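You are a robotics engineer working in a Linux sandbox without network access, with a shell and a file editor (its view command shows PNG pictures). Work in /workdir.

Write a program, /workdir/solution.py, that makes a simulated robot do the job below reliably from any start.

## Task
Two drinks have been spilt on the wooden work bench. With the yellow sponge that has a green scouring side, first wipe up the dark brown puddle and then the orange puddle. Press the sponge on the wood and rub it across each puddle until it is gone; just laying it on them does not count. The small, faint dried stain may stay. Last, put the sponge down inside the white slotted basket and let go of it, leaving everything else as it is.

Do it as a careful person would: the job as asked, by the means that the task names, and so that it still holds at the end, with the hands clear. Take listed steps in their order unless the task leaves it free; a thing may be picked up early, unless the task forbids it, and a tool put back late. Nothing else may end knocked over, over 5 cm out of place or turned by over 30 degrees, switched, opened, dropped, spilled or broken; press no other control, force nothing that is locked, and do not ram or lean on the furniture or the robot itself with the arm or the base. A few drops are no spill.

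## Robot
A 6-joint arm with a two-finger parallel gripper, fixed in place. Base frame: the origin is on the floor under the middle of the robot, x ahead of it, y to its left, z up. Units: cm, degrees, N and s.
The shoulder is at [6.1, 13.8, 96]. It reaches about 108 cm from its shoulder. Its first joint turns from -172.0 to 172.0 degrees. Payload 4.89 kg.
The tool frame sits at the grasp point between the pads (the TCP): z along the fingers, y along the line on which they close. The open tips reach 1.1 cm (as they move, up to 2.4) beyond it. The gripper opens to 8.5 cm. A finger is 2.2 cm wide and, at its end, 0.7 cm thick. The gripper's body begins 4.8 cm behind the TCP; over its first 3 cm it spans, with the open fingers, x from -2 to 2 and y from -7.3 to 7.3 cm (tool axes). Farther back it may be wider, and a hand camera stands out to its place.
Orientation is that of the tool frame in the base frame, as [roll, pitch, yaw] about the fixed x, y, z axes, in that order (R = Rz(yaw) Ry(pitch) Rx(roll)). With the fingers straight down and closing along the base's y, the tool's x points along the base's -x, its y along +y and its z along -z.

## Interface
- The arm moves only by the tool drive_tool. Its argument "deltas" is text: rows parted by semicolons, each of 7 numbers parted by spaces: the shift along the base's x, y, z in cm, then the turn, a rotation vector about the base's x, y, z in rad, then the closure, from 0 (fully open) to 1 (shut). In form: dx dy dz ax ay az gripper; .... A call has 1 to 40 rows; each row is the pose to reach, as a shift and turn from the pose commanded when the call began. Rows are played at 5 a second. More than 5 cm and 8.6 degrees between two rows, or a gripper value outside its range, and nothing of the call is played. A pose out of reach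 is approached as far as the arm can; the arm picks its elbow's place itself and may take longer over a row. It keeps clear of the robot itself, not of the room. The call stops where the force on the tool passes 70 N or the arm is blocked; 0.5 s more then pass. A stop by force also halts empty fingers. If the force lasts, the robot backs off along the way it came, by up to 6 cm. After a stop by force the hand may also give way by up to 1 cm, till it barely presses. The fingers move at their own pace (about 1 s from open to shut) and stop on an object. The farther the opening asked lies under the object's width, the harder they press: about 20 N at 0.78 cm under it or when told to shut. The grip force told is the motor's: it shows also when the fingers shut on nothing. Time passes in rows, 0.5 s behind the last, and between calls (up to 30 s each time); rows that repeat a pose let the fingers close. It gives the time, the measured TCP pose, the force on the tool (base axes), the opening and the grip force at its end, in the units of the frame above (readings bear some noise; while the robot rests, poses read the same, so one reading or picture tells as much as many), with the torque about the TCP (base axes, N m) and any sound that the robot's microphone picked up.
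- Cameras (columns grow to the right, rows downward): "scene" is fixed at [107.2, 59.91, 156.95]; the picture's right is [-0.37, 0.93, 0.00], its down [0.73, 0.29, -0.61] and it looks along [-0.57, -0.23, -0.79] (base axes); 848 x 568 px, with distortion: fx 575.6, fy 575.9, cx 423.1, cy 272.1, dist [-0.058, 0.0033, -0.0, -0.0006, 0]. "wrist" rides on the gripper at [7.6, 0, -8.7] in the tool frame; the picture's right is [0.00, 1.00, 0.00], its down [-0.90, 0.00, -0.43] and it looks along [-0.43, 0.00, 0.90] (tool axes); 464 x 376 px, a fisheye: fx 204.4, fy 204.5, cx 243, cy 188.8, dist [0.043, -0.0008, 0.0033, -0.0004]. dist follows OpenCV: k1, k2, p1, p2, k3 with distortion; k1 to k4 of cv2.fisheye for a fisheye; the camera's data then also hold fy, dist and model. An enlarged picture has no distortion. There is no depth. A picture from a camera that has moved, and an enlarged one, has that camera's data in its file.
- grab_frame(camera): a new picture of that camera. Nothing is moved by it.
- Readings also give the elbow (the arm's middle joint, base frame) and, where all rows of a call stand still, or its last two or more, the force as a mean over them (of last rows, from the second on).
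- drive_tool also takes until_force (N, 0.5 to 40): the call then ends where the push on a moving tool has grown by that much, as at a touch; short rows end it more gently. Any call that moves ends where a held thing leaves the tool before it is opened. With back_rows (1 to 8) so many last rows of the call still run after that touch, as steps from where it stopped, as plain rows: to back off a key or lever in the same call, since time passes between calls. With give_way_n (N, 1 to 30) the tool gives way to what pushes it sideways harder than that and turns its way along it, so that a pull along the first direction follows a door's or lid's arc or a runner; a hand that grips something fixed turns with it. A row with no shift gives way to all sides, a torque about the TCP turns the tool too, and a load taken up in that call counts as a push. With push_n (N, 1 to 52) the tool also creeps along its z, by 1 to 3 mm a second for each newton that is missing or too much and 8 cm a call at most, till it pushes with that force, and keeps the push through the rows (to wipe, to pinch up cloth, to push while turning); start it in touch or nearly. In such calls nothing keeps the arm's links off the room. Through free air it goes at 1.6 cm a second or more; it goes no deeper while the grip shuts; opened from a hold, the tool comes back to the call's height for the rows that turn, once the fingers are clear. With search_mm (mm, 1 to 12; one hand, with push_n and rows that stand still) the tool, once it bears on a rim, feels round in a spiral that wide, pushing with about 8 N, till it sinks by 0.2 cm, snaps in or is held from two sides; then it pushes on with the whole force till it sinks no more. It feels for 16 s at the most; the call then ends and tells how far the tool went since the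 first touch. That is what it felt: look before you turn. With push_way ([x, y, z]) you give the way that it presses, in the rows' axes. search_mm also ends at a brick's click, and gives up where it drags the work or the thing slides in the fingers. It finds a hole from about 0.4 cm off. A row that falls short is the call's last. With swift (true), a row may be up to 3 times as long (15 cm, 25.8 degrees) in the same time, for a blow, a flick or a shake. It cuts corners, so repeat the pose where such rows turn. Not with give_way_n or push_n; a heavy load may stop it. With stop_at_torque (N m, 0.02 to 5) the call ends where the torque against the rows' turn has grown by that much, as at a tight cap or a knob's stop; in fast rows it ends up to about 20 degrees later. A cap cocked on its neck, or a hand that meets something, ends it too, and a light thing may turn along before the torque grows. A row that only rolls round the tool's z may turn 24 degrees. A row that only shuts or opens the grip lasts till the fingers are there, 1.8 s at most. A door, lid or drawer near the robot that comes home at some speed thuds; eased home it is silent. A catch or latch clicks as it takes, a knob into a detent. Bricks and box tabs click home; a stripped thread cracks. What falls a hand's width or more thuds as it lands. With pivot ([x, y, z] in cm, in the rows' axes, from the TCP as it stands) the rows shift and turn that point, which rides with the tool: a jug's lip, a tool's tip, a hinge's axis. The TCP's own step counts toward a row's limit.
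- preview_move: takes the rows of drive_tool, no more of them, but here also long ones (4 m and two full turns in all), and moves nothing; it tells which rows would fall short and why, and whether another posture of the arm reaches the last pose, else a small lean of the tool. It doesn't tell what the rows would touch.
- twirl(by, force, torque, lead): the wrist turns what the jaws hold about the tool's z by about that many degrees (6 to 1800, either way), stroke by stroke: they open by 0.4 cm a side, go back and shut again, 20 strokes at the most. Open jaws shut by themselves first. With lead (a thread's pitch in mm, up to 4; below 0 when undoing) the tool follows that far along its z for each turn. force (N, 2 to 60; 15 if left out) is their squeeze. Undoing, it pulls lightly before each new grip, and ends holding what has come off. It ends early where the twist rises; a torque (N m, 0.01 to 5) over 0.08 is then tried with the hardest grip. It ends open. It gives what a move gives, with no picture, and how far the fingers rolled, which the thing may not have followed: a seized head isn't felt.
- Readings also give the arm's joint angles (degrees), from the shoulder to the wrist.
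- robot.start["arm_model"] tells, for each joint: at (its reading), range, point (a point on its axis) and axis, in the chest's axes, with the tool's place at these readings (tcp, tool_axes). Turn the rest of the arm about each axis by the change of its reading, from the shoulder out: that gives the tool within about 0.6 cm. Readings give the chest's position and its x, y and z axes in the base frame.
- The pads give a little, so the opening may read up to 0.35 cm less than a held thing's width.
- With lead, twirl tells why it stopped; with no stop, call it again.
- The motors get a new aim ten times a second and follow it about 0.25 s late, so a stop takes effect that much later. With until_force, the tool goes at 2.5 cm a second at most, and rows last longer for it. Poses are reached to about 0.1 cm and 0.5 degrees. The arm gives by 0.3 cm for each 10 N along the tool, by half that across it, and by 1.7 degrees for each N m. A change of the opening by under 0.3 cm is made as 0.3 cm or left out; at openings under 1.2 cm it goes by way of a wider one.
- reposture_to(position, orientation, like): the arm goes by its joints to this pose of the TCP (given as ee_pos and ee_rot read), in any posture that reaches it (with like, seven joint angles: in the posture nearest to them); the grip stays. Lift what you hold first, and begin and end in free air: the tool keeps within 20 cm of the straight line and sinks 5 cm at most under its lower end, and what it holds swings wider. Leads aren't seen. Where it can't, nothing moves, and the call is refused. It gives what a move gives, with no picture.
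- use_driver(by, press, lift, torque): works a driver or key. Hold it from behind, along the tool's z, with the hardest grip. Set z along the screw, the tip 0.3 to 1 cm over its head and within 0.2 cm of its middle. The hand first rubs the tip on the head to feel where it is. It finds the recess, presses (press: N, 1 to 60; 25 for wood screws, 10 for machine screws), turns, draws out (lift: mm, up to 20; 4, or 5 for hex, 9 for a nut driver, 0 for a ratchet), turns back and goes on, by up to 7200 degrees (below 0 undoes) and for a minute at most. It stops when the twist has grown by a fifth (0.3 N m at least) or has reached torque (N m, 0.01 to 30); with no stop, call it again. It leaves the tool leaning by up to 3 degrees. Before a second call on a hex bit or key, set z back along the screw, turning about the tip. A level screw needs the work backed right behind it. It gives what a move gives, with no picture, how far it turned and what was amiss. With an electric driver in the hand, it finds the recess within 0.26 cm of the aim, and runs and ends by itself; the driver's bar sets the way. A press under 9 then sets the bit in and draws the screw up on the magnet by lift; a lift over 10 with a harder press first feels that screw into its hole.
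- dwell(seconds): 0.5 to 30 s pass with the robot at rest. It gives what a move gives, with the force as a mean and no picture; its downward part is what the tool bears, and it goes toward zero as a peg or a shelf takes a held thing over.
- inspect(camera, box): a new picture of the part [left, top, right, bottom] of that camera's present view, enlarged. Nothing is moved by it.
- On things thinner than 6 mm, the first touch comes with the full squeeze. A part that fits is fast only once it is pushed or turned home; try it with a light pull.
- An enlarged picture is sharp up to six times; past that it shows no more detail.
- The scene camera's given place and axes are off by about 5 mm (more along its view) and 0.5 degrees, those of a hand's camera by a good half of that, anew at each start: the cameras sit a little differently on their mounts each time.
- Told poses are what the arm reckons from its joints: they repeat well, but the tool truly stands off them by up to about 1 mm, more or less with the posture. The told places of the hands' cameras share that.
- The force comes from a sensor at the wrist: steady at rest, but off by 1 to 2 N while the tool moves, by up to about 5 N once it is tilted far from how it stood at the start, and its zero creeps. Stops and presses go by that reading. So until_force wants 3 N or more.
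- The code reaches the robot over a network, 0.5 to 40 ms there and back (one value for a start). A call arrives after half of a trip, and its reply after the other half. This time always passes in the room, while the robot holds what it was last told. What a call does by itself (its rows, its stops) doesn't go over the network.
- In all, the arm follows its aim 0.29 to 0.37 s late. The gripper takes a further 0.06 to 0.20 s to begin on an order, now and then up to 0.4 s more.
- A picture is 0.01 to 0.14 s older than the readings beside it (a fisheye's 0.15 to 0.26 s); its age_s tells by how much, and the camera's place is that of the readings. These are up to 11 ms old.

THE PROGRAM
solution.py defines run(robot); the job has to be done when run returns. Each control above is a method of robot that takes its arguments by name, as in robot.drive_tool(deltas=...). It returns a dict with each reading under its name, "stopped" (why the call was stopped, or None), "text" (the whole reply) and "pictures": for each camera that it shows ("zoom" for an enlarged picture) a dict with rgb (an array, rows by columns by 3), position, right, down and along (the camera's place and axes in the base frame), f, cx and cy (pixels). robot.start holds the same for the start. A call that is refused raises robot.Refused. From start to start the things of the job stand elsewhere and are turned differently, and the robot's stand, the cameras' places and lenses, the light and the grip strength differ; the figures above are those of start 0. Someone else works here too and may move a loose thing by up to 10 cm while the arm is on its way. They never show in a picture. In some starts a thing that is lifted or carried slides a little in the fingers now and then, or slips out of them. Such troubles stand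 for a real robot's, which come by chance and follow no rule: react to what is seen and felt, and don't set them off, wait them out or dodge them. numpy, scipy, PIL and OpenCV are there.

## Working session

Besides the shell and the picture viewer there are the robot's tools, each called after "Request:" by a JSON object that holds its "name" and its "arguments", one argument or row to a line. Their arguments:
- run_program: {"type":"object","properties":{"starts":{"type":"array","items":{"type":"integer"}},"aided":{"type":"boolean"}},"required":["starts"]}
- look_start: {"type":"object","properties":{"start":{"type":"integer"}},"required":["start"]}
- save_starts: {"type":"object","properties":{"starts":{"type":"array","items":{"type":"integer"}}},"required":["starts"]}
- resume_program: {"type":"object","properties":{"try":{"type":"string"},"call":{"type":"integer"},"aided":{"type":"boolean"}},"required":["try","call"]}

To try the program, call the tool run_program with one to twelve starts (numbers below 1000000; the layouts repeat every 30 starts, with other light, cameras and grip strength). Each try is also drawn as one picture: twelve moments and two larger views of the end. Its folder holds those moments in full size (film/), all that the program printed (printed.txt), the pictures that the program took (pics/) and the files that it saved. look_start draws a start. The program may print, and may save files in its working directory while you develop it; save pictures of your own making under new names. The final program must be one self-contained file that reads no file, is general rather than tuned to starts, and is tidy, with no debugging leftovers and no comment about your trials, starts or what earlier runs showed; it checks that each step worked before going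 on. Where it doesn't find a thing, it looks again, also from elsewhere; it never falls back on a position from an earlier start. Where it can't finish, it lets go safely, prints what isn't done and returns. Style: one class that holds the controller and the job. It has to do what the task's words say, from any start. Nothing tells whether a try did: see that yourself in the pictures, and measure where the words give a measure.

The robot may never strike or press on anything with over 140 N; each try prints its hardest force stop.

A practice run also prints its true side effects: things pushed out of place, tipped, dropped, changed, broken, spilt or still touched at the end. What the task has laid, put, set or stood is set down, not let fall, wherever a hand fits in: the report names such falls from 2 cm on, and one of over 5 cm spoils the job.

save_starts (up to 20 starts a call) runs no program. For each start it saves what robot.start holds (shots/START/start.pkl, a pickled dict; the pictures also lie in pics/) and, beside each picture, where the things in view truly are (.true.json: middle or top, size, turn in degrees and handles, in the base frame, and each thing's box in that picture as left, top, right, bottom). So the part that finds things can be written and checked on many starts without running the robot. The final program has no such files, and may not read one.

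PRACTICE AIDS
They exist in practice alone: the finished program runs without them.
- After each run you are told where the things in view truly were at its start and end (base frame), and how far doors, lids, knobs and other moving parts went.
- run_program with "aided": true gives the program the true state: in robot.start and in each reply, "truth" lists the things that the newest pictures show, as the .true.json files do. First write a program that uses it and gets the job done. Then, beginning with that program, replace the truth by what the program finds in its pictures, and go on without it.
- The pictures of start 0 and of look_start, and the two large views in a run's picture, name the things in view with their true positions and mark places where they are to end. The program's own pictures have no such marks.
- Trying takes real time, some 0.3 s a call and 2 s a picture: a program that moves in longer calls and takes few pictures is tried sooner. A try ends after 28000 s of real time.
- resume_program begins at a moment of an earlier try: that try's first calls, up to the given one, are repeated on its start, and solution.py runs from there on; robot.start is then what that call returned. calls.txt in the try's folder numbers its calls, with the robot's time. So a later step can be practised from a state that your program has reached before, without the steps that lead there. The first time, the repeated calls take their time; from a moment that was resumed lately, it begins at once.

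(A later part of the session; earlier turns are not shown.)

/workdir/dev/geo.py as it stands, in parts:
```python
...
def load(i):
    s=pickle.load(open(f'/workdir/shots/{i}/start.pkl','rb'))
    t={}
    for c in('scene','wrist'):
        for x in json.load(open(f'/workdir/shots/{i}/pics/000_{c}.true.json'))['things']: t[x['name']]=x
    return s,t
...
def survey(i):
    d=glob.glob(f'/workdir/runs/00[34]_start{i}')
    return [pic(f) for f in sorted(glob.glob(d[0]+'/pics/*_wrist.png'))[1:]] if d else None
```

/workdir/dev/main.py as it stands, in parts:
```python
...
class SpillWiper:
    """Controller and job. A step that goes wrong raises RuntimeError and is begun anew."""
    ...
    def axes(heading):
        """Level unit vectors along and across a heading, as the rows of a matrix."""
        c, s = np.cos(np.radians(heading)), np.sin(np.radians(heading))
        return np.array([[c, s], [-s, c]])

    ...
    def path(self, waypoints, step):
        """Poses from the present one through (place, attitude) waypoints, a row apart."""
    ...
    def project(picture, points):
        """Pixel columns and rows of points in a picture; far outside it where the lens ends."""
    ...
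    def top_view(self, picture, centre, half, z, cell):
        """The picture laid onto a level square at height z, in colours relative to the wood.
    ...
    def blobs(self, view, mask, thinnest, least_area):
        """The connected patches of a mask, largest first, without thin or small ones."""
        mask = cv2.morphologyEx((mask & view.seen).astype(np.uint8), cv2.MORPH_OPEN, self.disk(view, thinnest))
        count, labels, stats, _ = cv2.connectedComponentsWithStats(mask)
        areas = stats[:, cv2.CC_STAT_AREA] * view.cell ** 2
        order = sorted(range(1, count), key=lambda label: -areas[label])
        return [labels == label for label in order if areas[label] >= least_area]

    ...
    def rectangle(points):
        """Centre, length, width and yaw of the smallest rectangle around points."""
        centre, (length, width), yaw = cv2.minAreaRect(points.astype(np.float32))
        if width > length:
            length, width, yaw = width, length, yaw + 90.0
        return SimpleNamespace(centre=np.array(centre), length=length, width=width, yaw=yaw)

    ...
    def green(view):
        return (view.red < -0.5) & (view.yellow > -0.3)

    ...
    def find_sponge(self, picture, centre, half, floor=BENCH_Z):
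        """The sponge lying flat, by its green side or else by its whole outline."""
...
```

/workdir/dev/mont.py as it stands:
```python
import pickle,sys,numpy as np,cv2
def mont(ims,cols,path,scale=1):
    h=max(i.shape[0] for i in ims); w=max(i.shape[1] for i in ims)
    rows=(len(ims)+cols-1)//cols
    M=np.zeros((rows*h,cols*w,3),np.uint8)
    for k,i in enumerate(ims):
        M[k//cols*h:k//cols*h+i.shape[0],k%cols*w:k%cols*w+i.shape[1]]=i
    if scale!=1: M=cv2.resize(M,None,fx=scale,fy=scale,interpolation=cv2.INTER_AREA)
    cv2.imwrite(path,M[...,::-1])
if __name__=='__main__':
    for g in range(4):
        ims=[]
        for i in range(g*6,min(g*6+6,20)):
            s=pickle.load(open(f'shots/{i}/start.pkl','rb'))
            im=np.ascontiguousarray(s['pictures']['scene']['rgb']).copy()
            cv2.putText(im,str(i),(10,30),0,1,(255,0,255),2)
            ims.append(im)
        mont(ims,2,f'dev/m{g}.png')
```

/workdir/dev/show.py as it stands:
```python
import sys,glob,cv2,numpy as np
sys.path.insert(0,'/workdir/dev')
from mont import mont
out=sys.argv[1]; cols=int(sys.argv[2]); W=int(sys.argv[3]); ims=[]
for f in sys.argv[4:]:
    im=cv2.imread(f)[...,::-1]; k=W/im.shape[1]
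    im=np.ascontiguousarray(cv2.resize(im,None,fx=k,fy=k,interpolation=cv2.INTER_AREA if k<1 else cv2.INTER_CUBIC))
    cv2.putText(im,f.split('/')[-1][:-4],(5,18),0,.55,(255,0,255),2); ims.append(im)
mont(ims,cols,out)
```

```bash
cd /workdir && sed -n 420,1000p dev/main.py
```

```text
        for picture in pictures():
            for finder in (self.puddle_finder("brown"), self.find_sponge, self.puddle_finder("orange")):
                found = finder(picture, self.column[:2], 110.0)
                if found:
                    return found.centre
        raise RuntimeError("neither a puddle nor the sponge was found")

    def survey(self):
        """Find both puddles, the basket and the sponge before anything is touched."""
        near = self.first_sighting()
        picture = self.look_at(near, 38.0)

        def find(name, finder):
            return finder(picture, near, 48.0) or self.search(name, finder, near)

        for colour in ("brown", "orange"):
            self.puddles[colour] = find(f"{colour} puddle", self.puddle_finder(colour))
        self.basket = find("basket", self.find_basket)
        self.sponge = find("sponge", self.find_sponge)

    def locate_basket(self):
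        """Measure the basket anew, since it may have been moved."""
        near = self.basket.centre
        beside = self.tcp[:2] - near
        beside *= min(1.0, 12.0 / max(np.linalg.norm(beside), 1e-6))
        picture = self.look_at(near + beside, 31.0)
        self.basket = self.find_basket(picture, near, 26.0) or self.search("basket", self.find_basket, near)
        print("   basket", self.basket)  # DEBUG

    def in_basket(self, xy):
        local = np.abs(self.axes(self.basket.yaw) @ (xy - self.basket.centre))
        return bool(np.all(local < [BASKET_LENGTH / 2 - 2.0, BASKET_WIDTH / 2 - 2.0]))

    def dry_spot(self):
        """A place of bare wood near the brown puddle, in easy reach, to lay the sponge on."""
        near = self.puddles["brown"].centre
        view = self.top_view(self.look_at(near, 31.0), near, 30.0, BENCH_Z, 0.25)
        wood = cv2.morphologyEx(view.wood.astype(np.uint8), cv2.MORPH_CLOSE, self.disk(view, 0.8))
        wood[[0, -1]] = wood[:, [0, -1]] = 0
        room = cv2.distanceTransform(wood, cv2.DIST_L2, 5) * view.cell
        radius = np.linalg.norm(view.xy - self.column[:2], axis=-1)
        from_basket = np.linalg.norm(view.xy - self.basket.centre, axis=-1)
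        score = np.minimum(room, 7.5) - 0.05 * np.linalg.norm(view.xy - near, axis=-1)
        score[(radius > 89.0) | (from_basket < 24.0) | (room < 5.0)] = -np.inf
        if not np.isfinite(score.max()):
            raise RuntimeError("there is no bare wood to lay the sponge on")
        return view.xy[np.unravel_index(np.argmax(score), score.shape)]

    # ------------------------------------------------------------------ handling the sponge

    def pinch_place(self, xy, attitude, floor):
        """TCP place at which the closed fingers hold a sponge that lies at xy by its waist."""
        tool = self.rotation(attitude).as_matrix()
        lower_tip = PINCH_WIDTH / 2 * abs(tool[2, 1])
        height = floor + PINCH_HEIGHT + 0.5 * lower_tip - TIP_REACH * tool[2, 2]
        return np.append(xy - 1.3 * tool[:2, 2], height)

    def plan_grasp(self, sponge):
        """The working grasp if the arm reaches it, or else the least different one that it does."""
        floor = BENCH_Z + BASKET_FLOOR * self.in_basket(sponge.centre)
        options = [(abs(lean - WORK_LEAN) + 4 * abs(roll) + 12 * abs(shift)
                    + 0.02 * abs(heading - self.bearing(sponge.centre))
                    + 0.01 * abs(heading - self.attitude[0]), heading, lean, roll, shift)
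                   for heading in self.headings_along(sponge.yaw, sponge.centre)
                   for lean in (WORK_LEAN, 0.0, 22.0, 30.0, 38.0, -20.0)
                   for roll in (0.0, -4.0, 4.0, -8.0, 8.0, -12.0, 12.0)
                   for shift in (0.0, -1.5)]
        for _, heading, lean, roll, shift in sorted(options):
            attitude = np.array([heading, lean, roll])
            tcp = self.pinch_place(sponge.centre + shift * self.axes(heading)[0], attitude, floor)
            approach = tcp + np.arange(0.0, 9.0, 1.5)[:, None] * [0, 0, 1]
            if self.reaches(approach[:4], attitude).all() and self.clearance(approach, attitude, False).min() > 0.7:
                return SimpleNamespace(tcp=tcp, attitude=attitude, floor=floor,
                                       working=(lean, roll, shift) == (WORK_LEAN, 0.0, 0.0))
        raise RuntimeError("the sponge lies where the fingers cannot get at it")

    def sponge_stayed(self, tolerance):
        """Look at the sponge again from where the hand is; whether it lies where it was seen."""
        before = self.sponge
        seen = self.find_sponge(self.snap("wrist"), before.centre, 20.0)
        if seen is None:
            self.rise(CARRY_Z)
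            self.sponge = self.search("sponge", self.find_sponge, before.centre)
            return False
        self.sponge = seen
        turned = abs((seen.yaw - before.yaw + 90.0) % 180.0 - 90.0)
        print("   sponge", seen.centre.round(2), round(seen.yaw, 1), round(seen.length, 1), round(seen.width, 1), "z", self.tcp[2])  # DEBUG
        return np.linalg.norm(seen.centre - before.centre) < tolerance and turned < 7.0

    def pick_up(self):
        """Take the sponge by its waist, looking at it all the way down. Returns the grasp."""
        if self.opening < OPEN_WIDTH:
            self.set_opening(OPEN_WIDTH)
        for _ in range(ATTEMPTS):
            grasp = self.plan_grasp(self.sponge)
            self.travel(np.append(grasp.tcp[:2], CARRY_Z - 2.0), grasp.attitude)
            if not self.sponge_stayed(2.0):
                continue
            grasp = self.plan_grasp(self.sponge)
            self.travel(grasp.tcp + [0, 0, 3.6], grasp.attitude)
            if not self.sponge_stayed(0.6):
                self.rise(CARRY_Z - 2.0)
                continue
            if not self.lower(grasp.tcp, 6.0) and self.sponge_stayed(0.9):
                break
            self.rise(CARRY_Z - 2.0)
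        else:
            raise RuntimeError("the fingers could not be set around the sponge")
        print("   grasp", grasp)  # DEBUG
        self.set_opening(PINCH_WIDTH)
        self.holding = True
        self.sponge.in_hand = self.axes(grasp.attitude[0]) @ (self.sponge.centre - grasp.tcp[:2])
        self.check_hold()
        self.rise(grasp.tcp[2] + 3.0)
        self.measure_hold()  # DEBUG
        return grasp

    def over(self, xy, attitude, z):
        """TCP place at height z that brings the held sponge's middle over xy."""
        places = np.asarray(xy) - self.sponge.in_hand @ self.axes(attitude[0])
        return np.concatenate([places, np.full(places.shape[:-1] + (1,), z)], axis=-1)

    def touch_down(self, floor):
        """Lower the held sponge until it bears on something. Returns the height of the tips then."""
        deepest = self.pinch_place(self.tcp[:2], self.attitude, floor)[2] - 0.6
        touched = self.lower([*self.tcp[:2], deepest], 3.5)
        tips = self.tcp[2] + TIP_REACH * self.rotation(self.attitude).as_matrix()[2, 2] - floor
        print("   touch", touched, round(tips, 2), self.reading["wrist_force"])  # DEBUG
        return tips

    def let_go(self):
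        self.holding = False
        self.sponge.centre = self.tcp[:2] + self.sponge.in_hand @ self.axes(self.attitude[0])
        self.sponge.yaw = self.attitude[0]
        self.set_opening(OPEN_WIDTH)
        self.rise(CARRY_Z - 2.0)

    def lay_aside(self, spot):
        """Set the held sponge down on the bench, its length pointing away from the robot."""
        attitude = np.array([self.bearing(spot), *self.attitude[1:]])
        self.travel(self.over(spot, attitude, BENCH_Z + 7.0), attitude)
        self.touch_down(BENCH_Z)
        self.let_go()

    def take_sponge(self):
        """Get the sponge into the working grasp, bringing it nearer first if that is needed."""
        for _ in range(ATTEMPTS):
            if self.holding:
                return
            if not self.pick_up().working:
                self.lay_aside(self.dry_spot())
        raise RuntimeError("the sponge could not be taken in the working grasp")

    # ------------------------------------------------------------------ wiping

    def plan_lanes(self, points, heading):
        """Overlapping strokes along a heading that carry the sponge past the edges of points."""
        attitude, axes = np.array([heading, WORK_LEAN, 0.0]), self.axes(heading)
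        local = points @ axes.T
        low, high = local[:, 1].min(), local[:, 1].max()
        reach = max((high - low) / 2 - 1.2, 0.7)
        lanes, missed, room = [], np.ones(len(points), bool), 4.0
        for across in (low + high) / 2 + np.linspace(-reach, reach, int(np.ceil(2 * reach / LANE_SPACING)) + 1):
            beside = np.abs(local[:, 1] - across) < SPONGE_WIDTH / 2 - 0.8
            if not beside.any():
                continue
            first, last = local[beside, 0].min(), local[beside, 0].max()
            run = max((last - first) / 2 - 1.8, 2.5)
            along = (first + last) / 2 + np.linspace(-run, run, int(2 * run) + 2)
            along = np.concatenate([along[0] - [3, 2, 1], along, along[-1] + [1, 2, 3]])
            places = self.over(np.column_stack([along, np.full_like(along, across)]) @ axes, attitude, BENCH_Z + 3.3)
            gaps = self.clearance(places, attitude, True)
            free = np.flatnonzero(self.reaches(places, attitude) & (gaps > 1.2))
            if len(free) < 4:
                continue
            start, end = np.clip([3, len(along) - 4], free[0], free[-1])
            start, end = max(min(start, end - 4), free[0]), min(max(end, start + 4), free[-1])
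            if gaps[start:end + 1].min() <= 1.2:
                continue
            lanes.append((places[start], places[end]))
            room = min(room, gaps[start:end + 1].min())
            overhang = SPONGE_LENGTH / 2 - 1.2
            missed &= ~(beside & (local[:, 0] > along[start] - overhang) & (local[:, 0] < along[end] + overhang))
        length = sum(np.linalg.norm(end - start) + 2.0 for start, end in lanes)
        cost = 2000.0 * missed.mean() + length - 8.0 * room + 0.1 * abs(heading - self.attitude[0])
        return SimpleNamespace(attitude=attitude, lanes=lanes, cost=cost, missed=missed.mean(), room=room)

    def rub(self, points):
        """Press the sponge on the wood and rub it to and fro over these points."""
        outward = self.bearing(points.mean(axis=0))
        plans = [self.plan_lanes(points, outward + turn) for turn in np.arange(-120.0, 121.0, 10.0)]
        plan = min(plans, key=lambda p: p.cost)
        if not plan.lanes:
            raise RuntimeError("the sponge cannot be brought to the puddle")
        print("   plan", plan.attitude.round(), len(plan.lanes), "missed %.3f room %.1f" % (plan.missed, plan.room))  # DEBUG
        self.travel(np.append(plan.lanes[0][0][:2], BENCH_Z + 7.0), plan.attitude)
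        print("   air", self.reading["wrist_force"])  # DEBUG
        self.touch_down(BENCH_Z)
        self.measure_hold()  # DEBUG
        for start, end in plan.lanes:
            stops = [(np.append(place[:2], self.tcp[2]), plan.attitude) for place in (start, end, start)]
            stopped = self.drive(self.path(stops, RUB_STEP), push_n=PRESS_N, push_way=[0, 0, -1])
            print("   lane", self.tcp, self.reading["wrist_force"], stopped, self.reading["clock"])  # DEBUG
            if stopped:
                raise RuntimeError(f"the stroke was stopped ({stopped})")
        self.measure_hold()  # DEBUG
        self.rise(BENCH_Z + 7.0)

    def remains_of(self, puddle):
        """What is left of a puddle, as points; seen from higher up if the first look misses some."""
        for height in (24.0, 29.0, 34.0):
            remains = self.find_remains(self.look_at(puddle.centre, height), puddle)
            print("   remains", height, None if remains is None else len(remains) / 64)  # DEBUG
            if remains is not None:
                return remains
        raise RuntimeError("the puddle's place could not be seen")

    def wipe(self, colour):
        """Rub a puddle away, and go over whatever a look afterwards still shows of it."""
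        puddle = self.puddles[colour]
        self.take_sponge()
        if np.linalg.norm(puddle.centre - self.basket.centre) < 40.0:
            self.locate_basket()
        remains = self.remains_of(puddle)
        for _ in range(4):
            if not len(remains):
                return
            self.rub(remains[::4])
            remains = self.remains_of(puddle)
        if len(remains):
            raise RuntimeError(f"some of the {colour} puddle is still there")

    # ------------------------------------------------------------------ putting away

    def stow(self):
        """Set the sponge down in the middle of the basket, the fingers opening along its length."""
        self.take_sponge()
        self.locate_basket()
        for _ in range(3):
            aim = self.basket
            attitude = np.array([self.headings_along(aim.yaw + 90.0, aim.centre)[0], WORK_LEAN, 0.0])
            self.travel(self.over(aim.centre, attitude, CARRY_Z), attitude)
            seen = self.find_basket(self.snap("wrist"), aim.centre, 26.0)
            print("   basket", seen)  # DEBUG
            if seen is None:
                self.locate_basket()
                continue
            self.basket = seen
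            if np.linalg.norm(seen.centre - aim.centre) < 1.0:
                break
        self.measure_hold()  # DEBUG
        self.travel(self.over(self.basket.centre, attitude, CARRY_Z - 1.0), attitude)
        if self.touch_down(BENCH_Z + BASKET_FLOOR) > 3.0:
            raise RuntimeError("the sponge met something above the basket's floor")
        self.let_go()
        picture = self.look_at(self.basket.centre, 36.0)
        self.basket = self.find_basket(picture, self.basket.centre, 26.0) or self.basket
        self.sponge = (self.find_sponge(picture, self.basket.centre, 20.0)
                       or self.search("sponge", self.find_sponge, self.basket.centre))
        print("   end", self.sponge, self.basket)  # DEBUG
        if not self.in_basket(self.sponge.centre):
            raise RuntimeError("the sponge does not lie in the basket")

    # ------------------------------------------------------------------ the job

    def persist(self, step):
        """Do a step; after a mishap, draw the hand back up and begin it anew."""
        for attempts_left in reversed(range(ATTEMPTS)):
            try:
                return step()
            except (RuntimeError, self.robot.Refused) as trouble:
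                if not attempts_left:
                    raise
                print(f"Trying again: {trouble}.")
                try:
                    self.rise(CARRY_Z)
                except RuntimeError:
                    self.rise(CARRY_Z)

    def run(self):
        steps = [("find the things", self.survey),
                 ("wipe up the brown puddle", lambda: self.wipe("brown")),
                 ("wipe up the orange puddle", lambda: self.wipe("orange")),
                 ("put the sponge in the basket", self.stow)]
        for index, (_, step) in enumerate(steps):
            try:
                self.persist(step)
            except (RuntimeError, self.robot.Refused) as trouble:
                print(f"Giving up: {trouble}. Not done: {'; '.join(name for name, _ in steps[index:])}.")
                return
        print("Both puddles are wiped up and the sponge lies in the basket.")


def run(robot):
    SpillWiper(robot).run()
```

Request:
{"name": "run_program", "arguments": {
  "starts": [4]
}}

```text
start 4: the program ran to its end; ended at 358 s after 327 calls; force stops 0; side effects: sponge was laid on the spill, not wiped over it; picture: runs/005_start4/film.png
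truly, at the start (base frame, cm): sponge middle [68.0, 61.4, 77.6]; white basket top [43.0, 69.0, 76.3], turned -42.0 degrees
truly, at the end (base frame, cm): sponge middle [68.0, 61.4, 77.6]; white basket top [43.0, 69.0, 76.3], turned -42.0 degrees; recipe card middle [83.0, 54.0, 76.1], turned -41.0 degrees; recipe card middle [89.0, 62.2, 76.1], turned -48.0 degrees; slotted basket middle [43.0, 69.0, 80.5], turned -45.0 degrees; handkerchief middle [59.2, 90.2, 77.9], its own corners [[41.6, 90.1, 77.9], [59.4, 72.8, 78.0], [76.5, 90.8, 77.9], [59.2, 107.7, 78.1]], 100% lying open; rubber stamp middle [101.0, 58.0, 79.9], turned -45.0 degrees; ink pad middle [99.5, 76.4, 76.8], turned -45.0 degrees; pen middle [93.9, 88.7, 82.5], turned -55.0 degrees; new paperback middle [95.9, 43.1, 78.2], turned -52.0 degrees; pen middle [95.3, 89.6, 82.4], turned -59.0 degrees; pen pot middle [94.5, 89.8, 80.9], turned -45.0 degrees; paperback book middle [95.8, 42.8, 76.8], turned -39.0 degrees; measuring jug middle [81.3, 100.7, 83.2], turned -45.0 degrees
 sponge.
   sponge [67.89 61.5 ] 45.0 8.9 6.0 z 89.55
   sponge [67.77 61.31] 45.0 8.9 5.9 z 82.73
   sponge [67.93 61.47] 45.0 8.9 6.0 z 89.56
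   sponge [67.74 61.34] 45.0 8.9 5.9 z 82.71
   sponge [67.96 61.56] 45.0 8.9 6.0 z 89.47
   sponge [67.78 61.34] 43.5 8.9 6.0 z 82.8
   sponge [68.   61.56] 45.0 8.9 6.0 z 89.52
   sponge [67.81 61.37] 45.0 8.8 6.0 z 82.75
   sponge [67.93 61.5 ] 45.0 9.0 6.0 z 89.47
   sponge [67.75 61.37] 45.0 8.9 5.9 z 82.81
   sponge [67.93 61.5 ] 45.0 8.9 5.9 z 89.52
   sponge [67.75 61.37] 45.0 8.9 5.9 z 82.74
Trying again: the fingers could not be set around the sponge.
   sponge [67.93 61.5 ] 45.0 8.9 5.9 z 89.6
   sponge [67.72 61.34] 45.0 8.8 5.9 z 82.7
   sponge [67.97 61.53] 45.0 8.9 5.9 z 89.55
   sponge [67.75 61.37] 45.0 8.8 5.9 z 82.78
   sponge [67.97 61.53] 45.0 9.0 5.9 z 89.5
   sponge [67.75 61.37] 45.0 8.8 5.9 z 82.81
   sponge [67.97 61.47] 45.0 8.9 6.0 z 89.56
   sponge [67.75 61.31] 45.0 8.8 5.9 z 82.72
   sponge [67.97 61.53] 45.0 8.9 6.0 z 89.55
   sponge [67.72 61.34] 45.0 8.9 5.9 z 82.72
   sponge [67.93 61.56] 45.0 8.9 6.0 z 89.49
   sponge [67.78 61.34] 45.0 8.8 5.9 z 82.77
Trying again: the fingers could not be set around the sponge.
   sponge [67.93 61.5 ] 45.0 8.9 6.0 z 89.49
   sponge [67.75 61.37] 45.0 8.9 5.9 z 82.8
   sponge [67.93 61.56] 45.0 9.0 6.0 z 89.49
   sponge [67.81 61.37] 45.0 8.9 5.9 z 82.74
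   sponge [67.97 61.53] 45.0 8.9 6.0 z 89.49
   sponge [67.81 61.31] 45.0 8.8 5.9 z 82.71
   sponge [67.97 61.53] 45.0 9.0 5.9 z 89.56
   sponge [67.72 61.34] 45.0 8.9 5.9 z 82.75
   sponge [67.93 61.5 ] 45.0 8.8 5.9 z 89.47
   sponge [67.75 61.37] 45.0 8.9 5.9 z 82.8
   sponge [67.93 61.56] 45.0 9.0 6.0 z 89.56
   sponge [67.78 61.34] 45.0 8.8 5.9 z 82.76
Trying again: the fingers could not be set around the sponge.
   sponge [67.97 61.53] 45.0 9.0 6.0 z 89.57
   sponge [67.78 61.4 ] 45.0 8.9 5.9 z 82.73
   sponge [67.97 61.53] 45.0 8.9 5.9 z 89.57
   sponge [67.75 61.37] 45.0 8.8 5.9 z 82.76
   sponge [67.9  61.53] 45.0 8.9 6.0 z 89.51
   sponge [67.78 61.34] 45.0 8.9 5.9 z 82.71
   sponge [67.93 61.5 ] 45.0 8.9 6.0 z 89.54
   sponge [67.75 61.37] 45.0 8.9 5.9 z 82.69
   sponge [67.97 61.53] 45.0 9.0 5.9 z 89.57
   sponge [67.75 61.37] 45.0 8.8 5.9 z 82.77
   sponge [67.93 61.5 ] 45.0 8.9 5.9 z 89.51
   sponge [67.75 61.37] 45.0 8.9 5.9 z 82.7
Giving up: the fingers could not be set around the sponge. Not done: wipe up the brown puddle; wipe up the orange puddle; put the sponge in the basket.
```

```bash
cd /workdir && head -30 runs/005_start4/calls.txt | cut -c1-400; head -12 runs/005_start4/printed.txt; ls runs/005_start4/pics | head -30
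```

```text
1 0.0 s grab_frame
2 3.9 s drive_tool
3 3.9 s grab_frame
4 6.3 s drive_tool
5 6.3 s grab_frame
6 7.8 s drive_tool
7 7.8 s grab_frame
8 10.2 s drive_tool
9 10.2 s grab_frame
10 12.3 s drive_tool
11 14.1 s drive_tool
12 14.1 s grab_frame
13 16.1 s drive_tool
14 16.1 s grab_frame
15 17.6 s drive_tool
16 17.6 s grab_frame
17 20.0 s drive_tool
18 20.0 s grab_frame
19 22.1 s drive_tool
20 23.9 s drive_tool
21 23.9 s grab_frame
22 25.9 s drive_tool
23 25.9 s grab_frame
24 27.4 s drive_tool
25 27.5 s grab_frame
26 29.8 s drive_tool
27 29.8 s grab_frame
28 32.0 s drive_tool
29 33.7 s drive_tool
30 33.7 s grab_frame
   sponge [67.96 61.5 ] 45.0 9.0 6.0 z 89.53
   sponge [67.74 61.34] 45.0 8.8 5.9 z 82.76
   sponge [67.93 61.47] 45.0 8.9 5.9 z 89.54
   sponge [67.74 61.34] 45.0 8.9 5.9 z 82.75
   sponge [67.93 61.53] 45.0 9.0 6.0 z 89.62
   sponge [67.77 61.38] 45.0 8.9 6.0 z 82.71
   sponge [67.96 61.56] 45.0 9.0 6.0 z 89.48
   sponge [67.77 61.38] 45.0 8.8 6.0 z 82.72
   sponge [67.93 61.53] 45.0 8.9 6.0 z 89.54
   sponge [67.77 61.31] 45.0 8.8 5.9 z 82.72
   sponge [67.93 61.47] 45.0 8.9 6.0 z 89.52
   sponge [67.74 61.34] 45.0 8.9 5.9 z 82.67
000_scene.json
000_scene.png
000_wrist.json
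000_wrist.png
001_scene.json
001_scene.png
003_wrist.json
003_wrist.png
006_wrist.json
006_wrist.png
008_wrist.json
008_wrist.png
010_wrist.json
010_wrist.png
014_wrist.json
014_wrist.png
016_wrist.json
016_wrist.png
019_wrist.json
019_wrist.png
021_wrist.json
021_wrist.png
025_wrist.json
025_wrist.png
027_wrist.json
027_wrist.png
029_wrist.json
029_wrist.png
032_wrist.json
032_wrist.png
```

```bash
cd /workdir && python3 dev/show.py /tmp/a.png 3 464 runs/005_start4/pics/003_wrist.png runs/005_start4/pics/006_wrist.png runs/005_start4/pics/008_wrist.png runs/005_start4/pics/010_wrist.png runs/005_start4/pics/014_wrist.png runs/005_start4/pics/016_wrist.png; ls runs/005_start4; cat dev/base.py | head -80
```

```text
calls.txt
film
film.png
pics
printed.txt
solution.py
import numpy as np, cv2, pickle
from scipy.spatial.transform import Rotation as Rot
def tool(yaw, lean=0, roll=0):
    # yaw: direction of -x_tool (away from camera); lean>0: fingers point along yaw
    return Rot.from_euler('z',yaw,degrees=True)*Rot.from_euler('y',180-lean,degrees=True)*Rot.from_euler('x',roll,degrees=True)
class B:
    def __init__(s,robot):
        s.r=robot; s.n=0; s.g=0; s.take(robot.start)
    def take(s,o):
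        s.o=o; s.p=np.array(o['ee_pos'],float); s.R=Rot.from_euler('xyz',o['ee_rot'],degrees=True)
        return o
    def log(s,tag):
        o=s.o
        print(tag,'t',o['clock'],'p',o['ee_pos'],o['ee_rot'],'F',o['wrist_force'],'T',o['torque'],'w',o['grip_width'],o['gripper_force'],'J',o['joint angles'],o['stopped'])
        for t in o.get('truth',{}).get('things',[]) if isinstance(o.get('truth'),dict) else o.get('truth',[]):
            if t['name']=='sponge': print('     ',t)
    def path(s,pts,R=None,step=4,g=None,**kw):
        if g is not None: s.g=g
        rv=((R or s.R)*s.R.inv()).as_rotvec()
        rows=[];a=s.p
        for b in pts:
            b=np.array(b,float)
            n=int(max(1,np.ceil(np.linalg.norm(b-a)/step),np.ceil(np.linalg.norm(rv)/.13) if len(pts)==1 else 1))
            rows+=[a+(b-a)*(k+1)/n-s.p for k in range(n)]; a=b
        N=len(rows)
        txt=';'.join(' '.join('%.4f'%x for x in [*d,*(rv*(k+1)/N),s.g]) for k,d in enumerate(rows))
        return s.take(s.r.drive_tool(deltas=txt,**kw))
    def go(s,p,R=None,**kw): return s.path([p],R,**kw)
    def grip(s,w):
        s.g=float(np.clip(1-w/8.5,0,1)); return s.take(s.r.drive_tool(deltas='0 0 0 0 0 0 %.3f'%s.g))
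    def shot(s,tag,cams=('scene','wrist')):
        for c in cams:
            o=s.r.grab_frame(camera=c)
            pickle.dump(o,open('%s_%s.pkl'%(tag,c),'wb'))
    def zoom(s,tag,P,half=70):
        c=s.r.start['pictures']['scene']; d=np.array(P)-c['position']
        u=c['cx']+c['f']*(d@c['right'])/(d@c['along']); v=c['cy']+c['f']*(d@c['down'])/(d@c['along'])
        o=s.r.inspect(camera='scene',box=[int(max(0,u-half*1.4)),int(max(0,v-half)),int(min(848,u+half*1.4)),int(min(568,v+half))])
        pickle.dump(o,open('%s_zoom.pkl'%tag,'wb'))
    def truth(s,name):
        t=s.r.start['truth']; t=t['things'] if isinstance(t,dict) else t
        return [x for x in t if x['name']==name][0]
```

View /tmp/a.png

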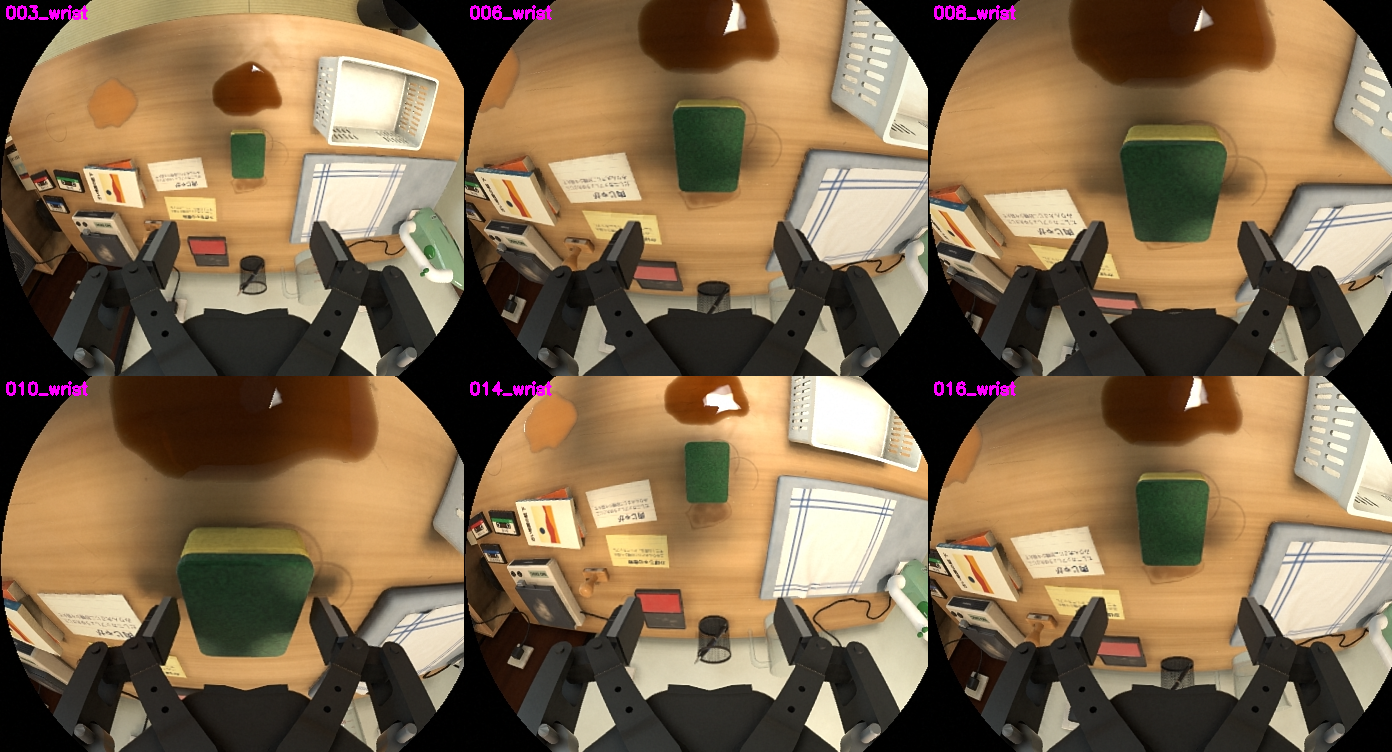

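```bash
cd /workdir && cat dev/geo.py | head -60; cat > dev/h.py <<'EOF'
import sys, json, pickle, numpy as np, cv2
sys.path.insert(0,'/workdir/dev')
import main
from main import *
from PIL import Image
class R:
    def __init__(s,i=4): s.start=pickle.load(open('/workdir/shots/%d/start.pkl'%i,'rb'))
def W(): return main.SpillWiper(R())
def pic(f):
    f=f.replace('.png','').replace('.json','')
    d=json.load(open(f+'.json')); d=d.get('camera',d) if isinstance(d.get('camera'),dict) else d
    d['rgb']=np.array(Image.open(f+'.png').convert('RGB')); return d
EOF
cat runs/005_start4/pics/010_wrist.json
```

```text
import numpy as np,cv2,pickle,json
def project(p,P):
    d=np.asarray(P,float)-p['position']
    x=d@p['right'];y=d@p['down'];z=d@p['along']
    k=np.zeros(5); dd=p.get('dist',[]); k[:len(dd)]=dd
    if p.get('model')=='fisheye':
        r=np.hypot(x,y)+1e-9; t=np.arctan2(r,z); t2=t*t
        s=t*(1+t2*(k[0]+t2*(k[1]+t2*(k[2]+t2*k[3]))))/r
        a,b=x*s,y*s; ok=t<1.15
    else:
        ok=z>1; z=np.maximum(z,1); x=x/z;y=y/z;r2=x*x+y*y
        g=1+r2*(k[0]+r2*(k[1]+r2*k[4])); ok&=r2<1.5
        a=x*g+2*k[2]*x*y+k[3]*(r2+2*x*x); b=y*g+k[2]*(r2+2*y*y)+2*k[3]*x*y
    u=a*p['f']+p['cx'];v=b*p.get('fy',p['f'])+p['cy']
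    return np.where(ok,u,-1e3),np.where(ok,v,-1e3)
def top(p,c,half,res,z,ang=0):
    n=int(2*half[0]/res),int(2*half[1]/res)
    a,b=np.meshgrid((np.arange(n[0])+.5)*res-half[0],-(np.arange(n[1])+.5)*res+half[1])
    ca,sa=np.cos(np.radians(ang)),np.sin(np.radians(ang))
    P=np.stack([c[0]+ca*a-sa*b,c[1]+sa*a+ca*b,np.full_like(a,z)],-1)
    u,v=project(p,P)
    return cv2.remap(np.ascontiguousarray(p['rgb']),u.astype('f4'),v.astype('f4'),cv2.INTER_CUBIC)
def load(i):
    s=pickle.load(open(f'/workdir/shots/{i}/start.pkl','rb'))
    t={}
    for c in('scene','wrist'):
        for x in json.load(open(f'/workdir/shots/{i}/pics/000_{c}.true.json'))['things']: t[x['name']]=x
    return s,t
import glob,os
def pic(f):
    p=json.load(open(f[:-4]+'.json'))
    p={k:(np.array(v) if isinstance(v,list) else v) for k,v in p.items()}
    p['rgb']=cv2.imread(f)[...,::-1].copy(); return p
def survey(i):
    d=glob.glob(f'/workdir/runs/00[34]_start{i}')
    return [pic(f) for f in sorted(glob.glob(d[0]+'/pics/*_wrist.png'))[1:]] if d else None
{"position": [61.09, 54.41, 85.64], "right": [-0.7137, 0.7004, 0.0023], "down": [0.536, 0.5441, 0.6455], "along": [0.4509, 0.462, -0.7637], "f": 204.4, "cx": 243.0, "cy": 188.8, "fy": 204.5, "dist": [0.043, -0.0008, 0.0033, -0.0004], "model": "fisheye", "age_s": 0.189}
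```

```bash
cd /workdir && cat > dev/t7.py <<'EOF'
from h import *
w=W(); p=pic('runs/005_start4/pics/010_wrist')
c=np.array([67.8,61.3])
v=w.top_view(p,c,20,79.2,0.125)
g=w.green(v)
for b in w.blobs(v,g,1.0,10): print(w.rectangle(v.xy[b]), b.sum()/64)
u,vv=w.project(p,np.dstack([v.xy,np.full(v.xy.shape[:2],79.2)]))
im=cv2.remap(p['rgb'],u,vv,cv2.INTER_LINEAR)
out=np.hstack([im,np.dstack([g*255]*3).astype('u1'),np.dstack([np.clip(128+v.red*128,0,255)]*3).astype('u1'),np.dstack([np.clip(128+v.yellow*128,0,255)]*3).astype('u1')])
Image.fromarray(out).save('/tmp/a.png')
EOF
python3 dev/t7.py
```

```text
namespace(centre=array([66.73751068, 60.23751068]), length=6.363963603973389, width=5.8336334228515625, yaw=45.0) 33.5625
```

View /tmp/a.png

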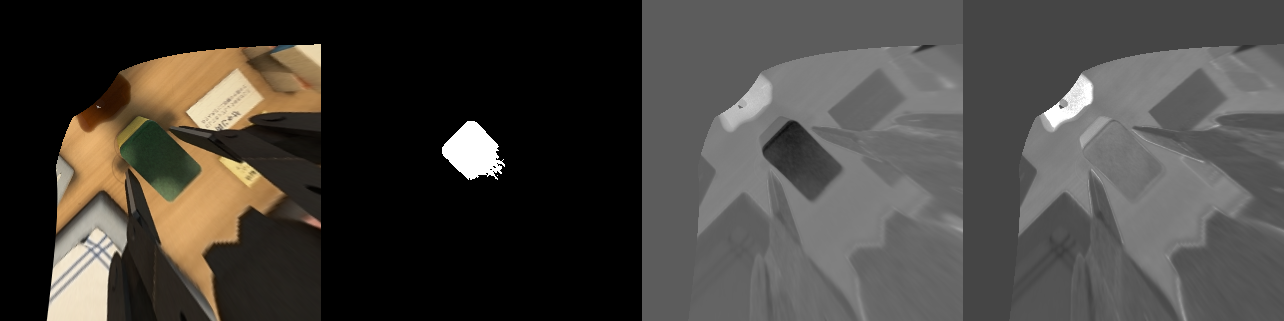

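```bash
cd /workdir && cat > dev/t7.py <<'EOF'
from h import *
w=W(); p=pic('runs/005_start4/pics/010_wrist')
c=np.array([67.8,61.3])
v=w.top_view(p,c,20,79.2,0.125)
for t in np.arange(-6,7,.75):
    k=int(160+t/.125*.707)
    print(t, v.red[k,k].round(2), v.yellow[k,k].round(2), v.light[k,k].round(2), (v.yellow-v.red)[k,k].round(2))
for k in [(300,300),(250,300),(160,230),(250,150),(280,80)]:
    print(k, v.red[k].round(2), v.yellow[k].round(2), v.light[k].round(2), (v.yellow-v.red)[k].round(2))
EOF
python3 dev/t7.py; cat dev/t6.py
```

```text
-6.0 -0.06 0.1 -0.98 0.16
-5.25 -0.14 0.26 -0.24 0.4
-4.5 -0.66 -0.12 -0.92 0.54
-3.75 -0.66 -0.05 -1.07 0.61
-3.0 -0.68 -0.03 -1.05 0.65
-2.25 -0.61 -0.09 -1.07 0.52
-1.5 -0.65 -0.08 -1.02 0.57
-0.75 -0.61 -0.1 -1.03 0.51
0.0 -0.59 -0.07 -0.97 0.52
0.75 -0.55 -0.08 -0.99 0.47
1.5 -0.52 -0.07 -1.02 0.45
2.25 -0.5 -0.08 -1.01 0.43
3.0 -0.49 -0.09 -0.92 0.4
3.75 -0.47 -0.14 -0.84 0.32
4.5 -0.25 -0.03 -0.61 0.22
5.25 -0.01 0.0 0.09 0.01
6.0 -0.01 -0.01 0.14 0.0
6.75 -0.01 -0.01 0.15 0.0
(300, 300) -0.21 -0.34 -1.34 -0.13
(250, 300) -0.19 -0.32 -1.4 -0.13
(160, 230) -0.18 -0.08 0.34 0.11
(250, 150) -0.13 -0.3 -1.39 -0.17
(280, 80) -0.22 -0.34 0.46 -0.12
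import sys,time; sys.path.insert(0,'dev')
from geo import *; from main import *
from types import SimpleNamespace as NS
exec(open('dev/pud.txt').read())
BK={1:(41.6,74.9,-39),14:(44.6,70.4,-44),16:(45.5,68.2,-44)}
what=sys.argv[1]
for i in range(20):
    s,t=load(i); br,og=map(np.array,PUD[round(s['ee_pos'][0],2)]); P=survey(i)
    w=SpillWiper(NS(start=s)); sc=s['pictures']['scene']
    pics=[(sc,(6,0),105)]+([(P[0],br,45),(P[1],br,45),(P[2],br,45),(P[3],br,45)] if P else [])
    out=[]; t0=time.time()
    for k,(p,c,h) in enumerate(pics):
        if what=='s':
            sp=t['sponge']; co=np.array(sp['corners'])[:,:2]; L=max([co[1]-co[0],co[2]-co[1]],key=np.linalg.norm)
            f=w.find_sponge(p,*((c,h) if k!=3 else (sp['centre'],20)))
            out.append('--' if f is None else '%.2f %+.0f (%.1fx%.1f)'%(np.linalg.norm(f.centre-sp['centre'][:2]),(f.yaw-np.degrees(np.arctan2(L[1],L[0]))+90)%180-90,f.length,f.width))
        if what=='p':
            for col,tr in (('brown',br),('orange',og)):
                f=w.find_puddle(p,col,c,h)
                out.append('--' if f is None else '%.1f/%d'%(np.linalg.norm(f.centre-tr),len(f.points)/16))
        if what=='b':
            tr=BK.get(i) or (*t['white basket']['top'][:2],t['white basket']['yaw']-3)
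            f=w.find_basket(p,*((br,45) if k!=2 else (tr[:2],25)))
            out.append('--' if f is None else '%.2f %+.1f s%.2f'%(np.linalg.norm(f.centre-tr[:2]),(f.yaw-tr[2]+90)%180-90,f.score))
    print(i,' | '.join(out),'%.1fs'%(time.time()-t0))
```

```bash
cd /workdir && cat > dev/t8.py <<'EOF'
from h import *
from geo import load, survey
for i in range(20):
    s,t=load(i); P=survey(i)
    if not P: continue
    w=SpillWiper(SimpleNamespace(start=s)); sp=t['sponge']
    co=np.array(sp['corners'])[:,:2]; L=max([co[1]-co[0],co[2]-co[1]],key=np.linalg.norm); yaw=np.degrees(np.arctan2(L[1],L[0]))
    o=[]
    for p in (P[2],P[0]):
        v=w.top_view(p,sp['centre'],20,79.2,.125)
        loc=np.abs((v.xy-sp['centre'][:2])@w.axes(yaw).T); m=(loc[...,0]<3.6)&(loc[...,1]<2.2)
        o.append('red %.2f %.2f y-r %.2f %.2f'%(*np.percentile(v.red[m],[50,98]),*np.percentile((v.yellow-v.red)[m],[50,2])))
    print(i,' | '.join(o))
EOF
python3 dev/t8.py
```

```text
0 red -0.70 -0.58 y-r 0.74 0.57 | red -0.67 -0.58 y-r 0.76 0.62
1 red -0.72 -0.62 y-r 0.74 0.59 | red -0.68 -0.61 y-r 0.75 0.61
2 red -0.70 -0.60 y-r 0.74 0.57 | red -0.73 -0.64 y-r 0.82 0.66
3 red -0.67 -0.59 y-r 0.71 0.58 | red -0.69 -0.61 y-r 0.76 0.62
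5 red -0.71 -0.57 y-r 0.77 0.57 | red -0.67 -0.59 y-r 0.73 0.60
6 red -0.72 -0.62 y-r 0.77 0.60 | red -0.71 -0.63 y-r 0.75 0.64
7 red -0.70 -0.57 y-r 0.71 0.55 | red -0.74 -0.63 y-r 0.80 0.65
8 red -0.70 -0.57 y-r 0.74 0.55 | red -0.73 -0.63 y-r 0.80 0.66
9 red -0.70 -0.58 y-r 0.76 0.56 | red -0.69 -0.52 y-r 0.75 0.58
10 red -0.71 -0.58 y-r 0.74 0.55 | red -0.69 -0.60 y-r 0.74 0.60
11 red -0.70 -0.54 y-r 0.77 0.52 | red -0.67 -0.56 y-r 0.75 0.59
12 red -0.67 -0.54 y-r 0.73 0.51 | red -0.73 -0.62 y-r 0.81 0.64
13 red -0.71 -0.58 y-r 0.76 0.54 | red -0.68 -0.58 y-r 0.74 0.58
14 red -0.69 -0.60 y-r 0.74 0.60 | red -0.71 -0.63 y-r 0.79 0.66
15 red -0.68 -0.57 y-r 0.73 0.54 | red -0.74 -0.62 y-r 0.83 0.66
16 red -0.64 -0.56 y-r 0.69 0.53 | red -0.67 -0.58 y-r 0.74 0.61
17 red -0.69 -0.59 y-r 0.69 0.54 | red -0.76 -0.66 y-r 0.83 0.69
18 red -0.69 -0.59 y-r 0.73 0.57 | red -0.68 -0.60 y-r 0.76 0.61
19 red -0.71 -0.61 y-r 0.75 0.60 | red -0.71 -0.65 y-r 0.77 0.65
```

```bash
cd /workdir && python3 - <<'EOF'
s=open('dev/main.py').read()
s=s.replace("return (view.red < -0.5) & (view.yellow > -0.3)","return (view.red < -0.37) & (view.yellow - view.red > 0.2) & (view.yellow > -0.3)")
open('dev/main.py','w').write(s)
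EOF
python3 dev/t6.py s; cat > dev/t7.py <<'EOF'
from h import *
w=W()
for n in ('006','008','010'):
    print(w.find_sponge(pic('runs/005_start4/pics/%s_wrist'%n),np.array([67.8,61.3]),20))
EOF
python3 dev/t7.py; cp dev/main.py solution.py
```

```text
0 0.84 +0 (9.3x6.2) | 0.46 -1 (8.9x6.1) | 0.44 -0 (9.0x6.0) | 0.19 -0 (9.0x6.2) | -- 0.2s
1 0.46 +0 (9.3x6.2) | 0.47 +0 (9.3x6.2) | 0.54 +1 (9.2x6.5) | 0.29 +0 (9.5x6.6) | -- 0.2s
2 0.70 -0 (9.3x6.2) | 0.59 -1 (9.1x6.2) | -- | 0.73 -1 (9.1x6.3) | -- 0.1s
3 0.33 -1 (9.3x6.1) | 0.15 +0 (9.1x6.1) | -- | 0.01 -0 (9.2x6.4) | 0.08 -1 (9.3x6.4) 0.1s
4 1.00 +0 (9.2x6.2) 0.1s
5 1.82 -1 (9.0x6.0) | 0.46 -1 (9.0x6.2) | 0.48 -1 (9.0x6.2) | 0.58 -1 (9.4x6.5) | -- 0.1s
6 1.20 -1 (9.3x6.3) | 0.36 -0 (9.1x6.1) | -- | 0.43 -0 (9.1x6.3) | 0.47 -0 (9.1x6.3) 0.1s
7 0.67 -1 (9.3x6.4) | 0.17 +1 (9.1x6.2) | -- | 0.34 +0 (9.2x6.2) | -- 0.2s
8 1.19 +0 (9.6x6.4) | 0.26 +0 (9.3x6.2) | -- | 0.50 +0 (9.3x6.4) | -- 0.2s
9 0.79 +0 (9.5x6.4) | 0.81 -0 (8.9x6.1) | 1.00 +0 (9.1x6.1) | 0.55 -1 (9.0x6.2) | 1.13 -1 (9.3x6.0) 0.2s
10 1.30 +0 (9.6x6.3) | 0.57 +0 (9.1x6.2) | -- | 0.53 +0 (9.2x6.4) | 0.40 +0 (9.4x6.2) 0.2s
11 0.65 +1 (9.6x6.2) | 0.69 +0 (9.2x6.0) | 0.99 +0 (8.8x6.1) | 0.59 +0 (9.1x6.2) | -- 0.2s
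12 0.54 +1 (9.2x6.1) | 0.32 +1 (8.8x6.0) | -- | 0.35 +1 (9.1x6.1) | -- 0.2s
13 1.21 +0 (9.3x6.1) | 0.45 +0 (9.0x6.1) | 0.09 +1 (8.9x6.2) | 0.31 -0 (9.2x6.3) | -- 0.2s
14 2.71 +1 (9.3x6.4) | 0.56 -1 (9.0x6.1) | -- | 0.60 -0 (9.0x6.1) | 0.60 -0 (8.5x6.3) 0.2s
15 2.30 -0 (9.7x6.6) | 0.27 +1 (8.9x6.0) | -- | 0.31 -0 (9.0x6.2) | 1.03 -0 (8.2x6.3) 0.2s
16 0.53 +1 (9.2x6.4) | 0.48 -1 (9.0x6.0) | 0.32 -1 (9.1x6.1) | 0.29 -1 (9.4x6.3) | -- 0.2s
17 0.32 -1 (9.3x6.2) | 0.29 -0 (9.2x6.2) | -- | 0.36 -1 (9.5x6.5) | -- 0.2s
18 0.33 +1 (9.4x6.2) | 0.44 +1 (8.9x6.1) | 0.47 +0 (9.0x6.0) | 0.43 +1 (9.1x6.3) | -- 0.2s
19 0.66 +0 (9.4x6.2) | 0.36 -1 (9.2x6.3) | 0.36 +0 (9.0x6.6) | 0.21 -1 (9.4x6.5) | 0.56 +0 (9.5x6.1) 0.2s
namespace(centre=array([67.95625305, 61.51875305]), length=9.192390441894531, width=6.098798751831055, yaw=45.0)
namespace(centre=array([67.76876068, 61.39375687]), length=9.104004859924316, width=6.010409832000732, yaw=45.0)
namespace(centre=array([67.64376068, 61.20626068]), length=9.015616416931152, width=5.922021865844727, yaw=45.0)
```

Request:
{"name": "run_program", "arguments": {
  "starts": [4]
}}

```text
start 4: the program ran to its end; ended at 81 s after 51 calls; force stops 0; side effects: none; picture: runs/006_start4/film.png
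truly, at the start (base frame, cm): sponge middle [68.0, 61.4, 77.6]; white basket top [43.0, 69.0, 76.3], turned -42.0 degrees
truly, at the end (base frame, cm): sponge middle [43.4, 69.2, 78.0]; white basket top [43.0, 69.0, 76.3], turned -42.0 degrees; slotted basket middle [43.0, 69.0, 80.5], turned -45.0 degrees; handkerchief middle [59.2, 90.2, 77.9], its own corners [[41.6, 90.1, 77.9], [59.4, 72.8, 78.0], [76.5, 90.8, 77.9], [59.2, 107.7, 78.1]], 100% lying open; table ironing board middle [52.0, 97.3, 76.9], turned -45.0 degrees; iron heat dial middle [47.6, 112.2, 90.9], turned to 0.0 degrees (shut 0.0, open 270.0)
truly, parts that move: disc player play key slides from 0 (shut) to 2 (open) mm: -0 at the start, -0 to -0 on the way, -0 at the end; disc player skip key slides from 0 (shut) to 2 (open) mm: -0 at the start, -0 to -0 on the way, -0 at the end; disc player open catch slides from 0 (shut) to 6 (open) mm: -0 at the start, -0 to -0 on the way, -0 at the end; disc player lid turns from 0 (shut) to 100 (open) degrees: 0.1 at the start, 0.1 to 0.1 on the way, 0.1 at the end; iron heat dial turns from 0 (shut) to 270 (open) degrees: 0 at the start, 0 to 0 on the way, 0 at the end
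   sponge [67.93 61.53] 45.0 9.0 6.1 z 89.45
   sponge [67.8  61.34] 45.0 9.1 6.1 z 82.8
   sponge [67.58 61.19] 45.0 9.0 5.9 z 79.16
   grasp namespace(tcp=array([67.68740697, 61.293673  , 79.17333311]), attitude=array([45., 15.,  0.]), floor=76.0, working=True)
   hold [-0.46  0.04] [8.98 5.44] F 7.0 3.84 z 81.78
   basket namespace(centre=array([43.30375585, 69.22046146]), yaw=np.float64(135.5), score=np.float32(1.4334958))
   remains 24.0 91.65625
   plan [135.  15.   0.] 4 missed 0.000 room 3.6
   air [0.4, -0.5, 0.4]
   touch True 1.64 [0.6, -0.6, 1.5]
   hold [-0.18  0.08] [9.13 5.73] F 7.6 3.84 z 79.82
   lane [64.85 52.62 79.38] [-2.0, 2.4, 5.7] None 27.4
   lane [63.31 50.75 79.2 ] [-2.1, 2.4, 7.3] None 30.9
   lane [61.5  48.98 79.19] [-3.1, 2.6, 7.3] None 34.0
   lane [59.07 47.94 79.17] [-2.6, 2.8, 7.3] None 36.7
   hold [0.91 0.09] [10.33  6.15] F 8.9 3.87 z 79.17
   remains 24.0 0.0
   remains 24.0 83.078125
   plan [ 4. 15.  0.] 4 missed 0.000 room 4.0
   air [0.1, -1.0, -1.9]
   touch True 1.81 [-1.2, -0.7, -0.2]
   hold [-0.93  0.1 ] [7.82 5.54] F 7.4 3.84 z 79.98
   lane [76.98 29.16 79.36] [3.4, -0.2, 5.1] None 51.7
   lane [76.49 31.79 79.2 ] [3.4, 0.6, 6.4] None 54.8
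   lane [76.6  34.32 79.18] [3.4, 0.3, 6.0] None 57.9
   lane [76.36 36.89 79.13] [4.8, 0.3, 6.3] None 60.2
   hold [0.31 0.1 ] [8.93 6.22] F 9.1 3.92 z 79.13
   remains 24.0 0.0
   basket namespace(centre=array([43.30375585, 68.93761875]), yaw=np.float64(135.0), score=np.float32(1.1062269))
   basket namespace(centre=array([43.02101006, 68.93021479]), yaw=np.float64(136.5), score=np.float32(1.0180293))
   hold [-1.24  0.04] [7.57 5.3 ] F 7.0 3.84 z 91.58
   touch True 1.81 [0.1, -0.2, 1.8]
   end namespace(centre=array([43.48482895, 69.55677032]), length=9.280776023864746, width=6.187183856964111, yaw=45.0) namespace(centre=array([43.01607378, 69.21301442]), yaw=np.float64(136.0), score=np.float32(1.5545453))
Both puddles are wiped up and the sponge lies in the basket.
```

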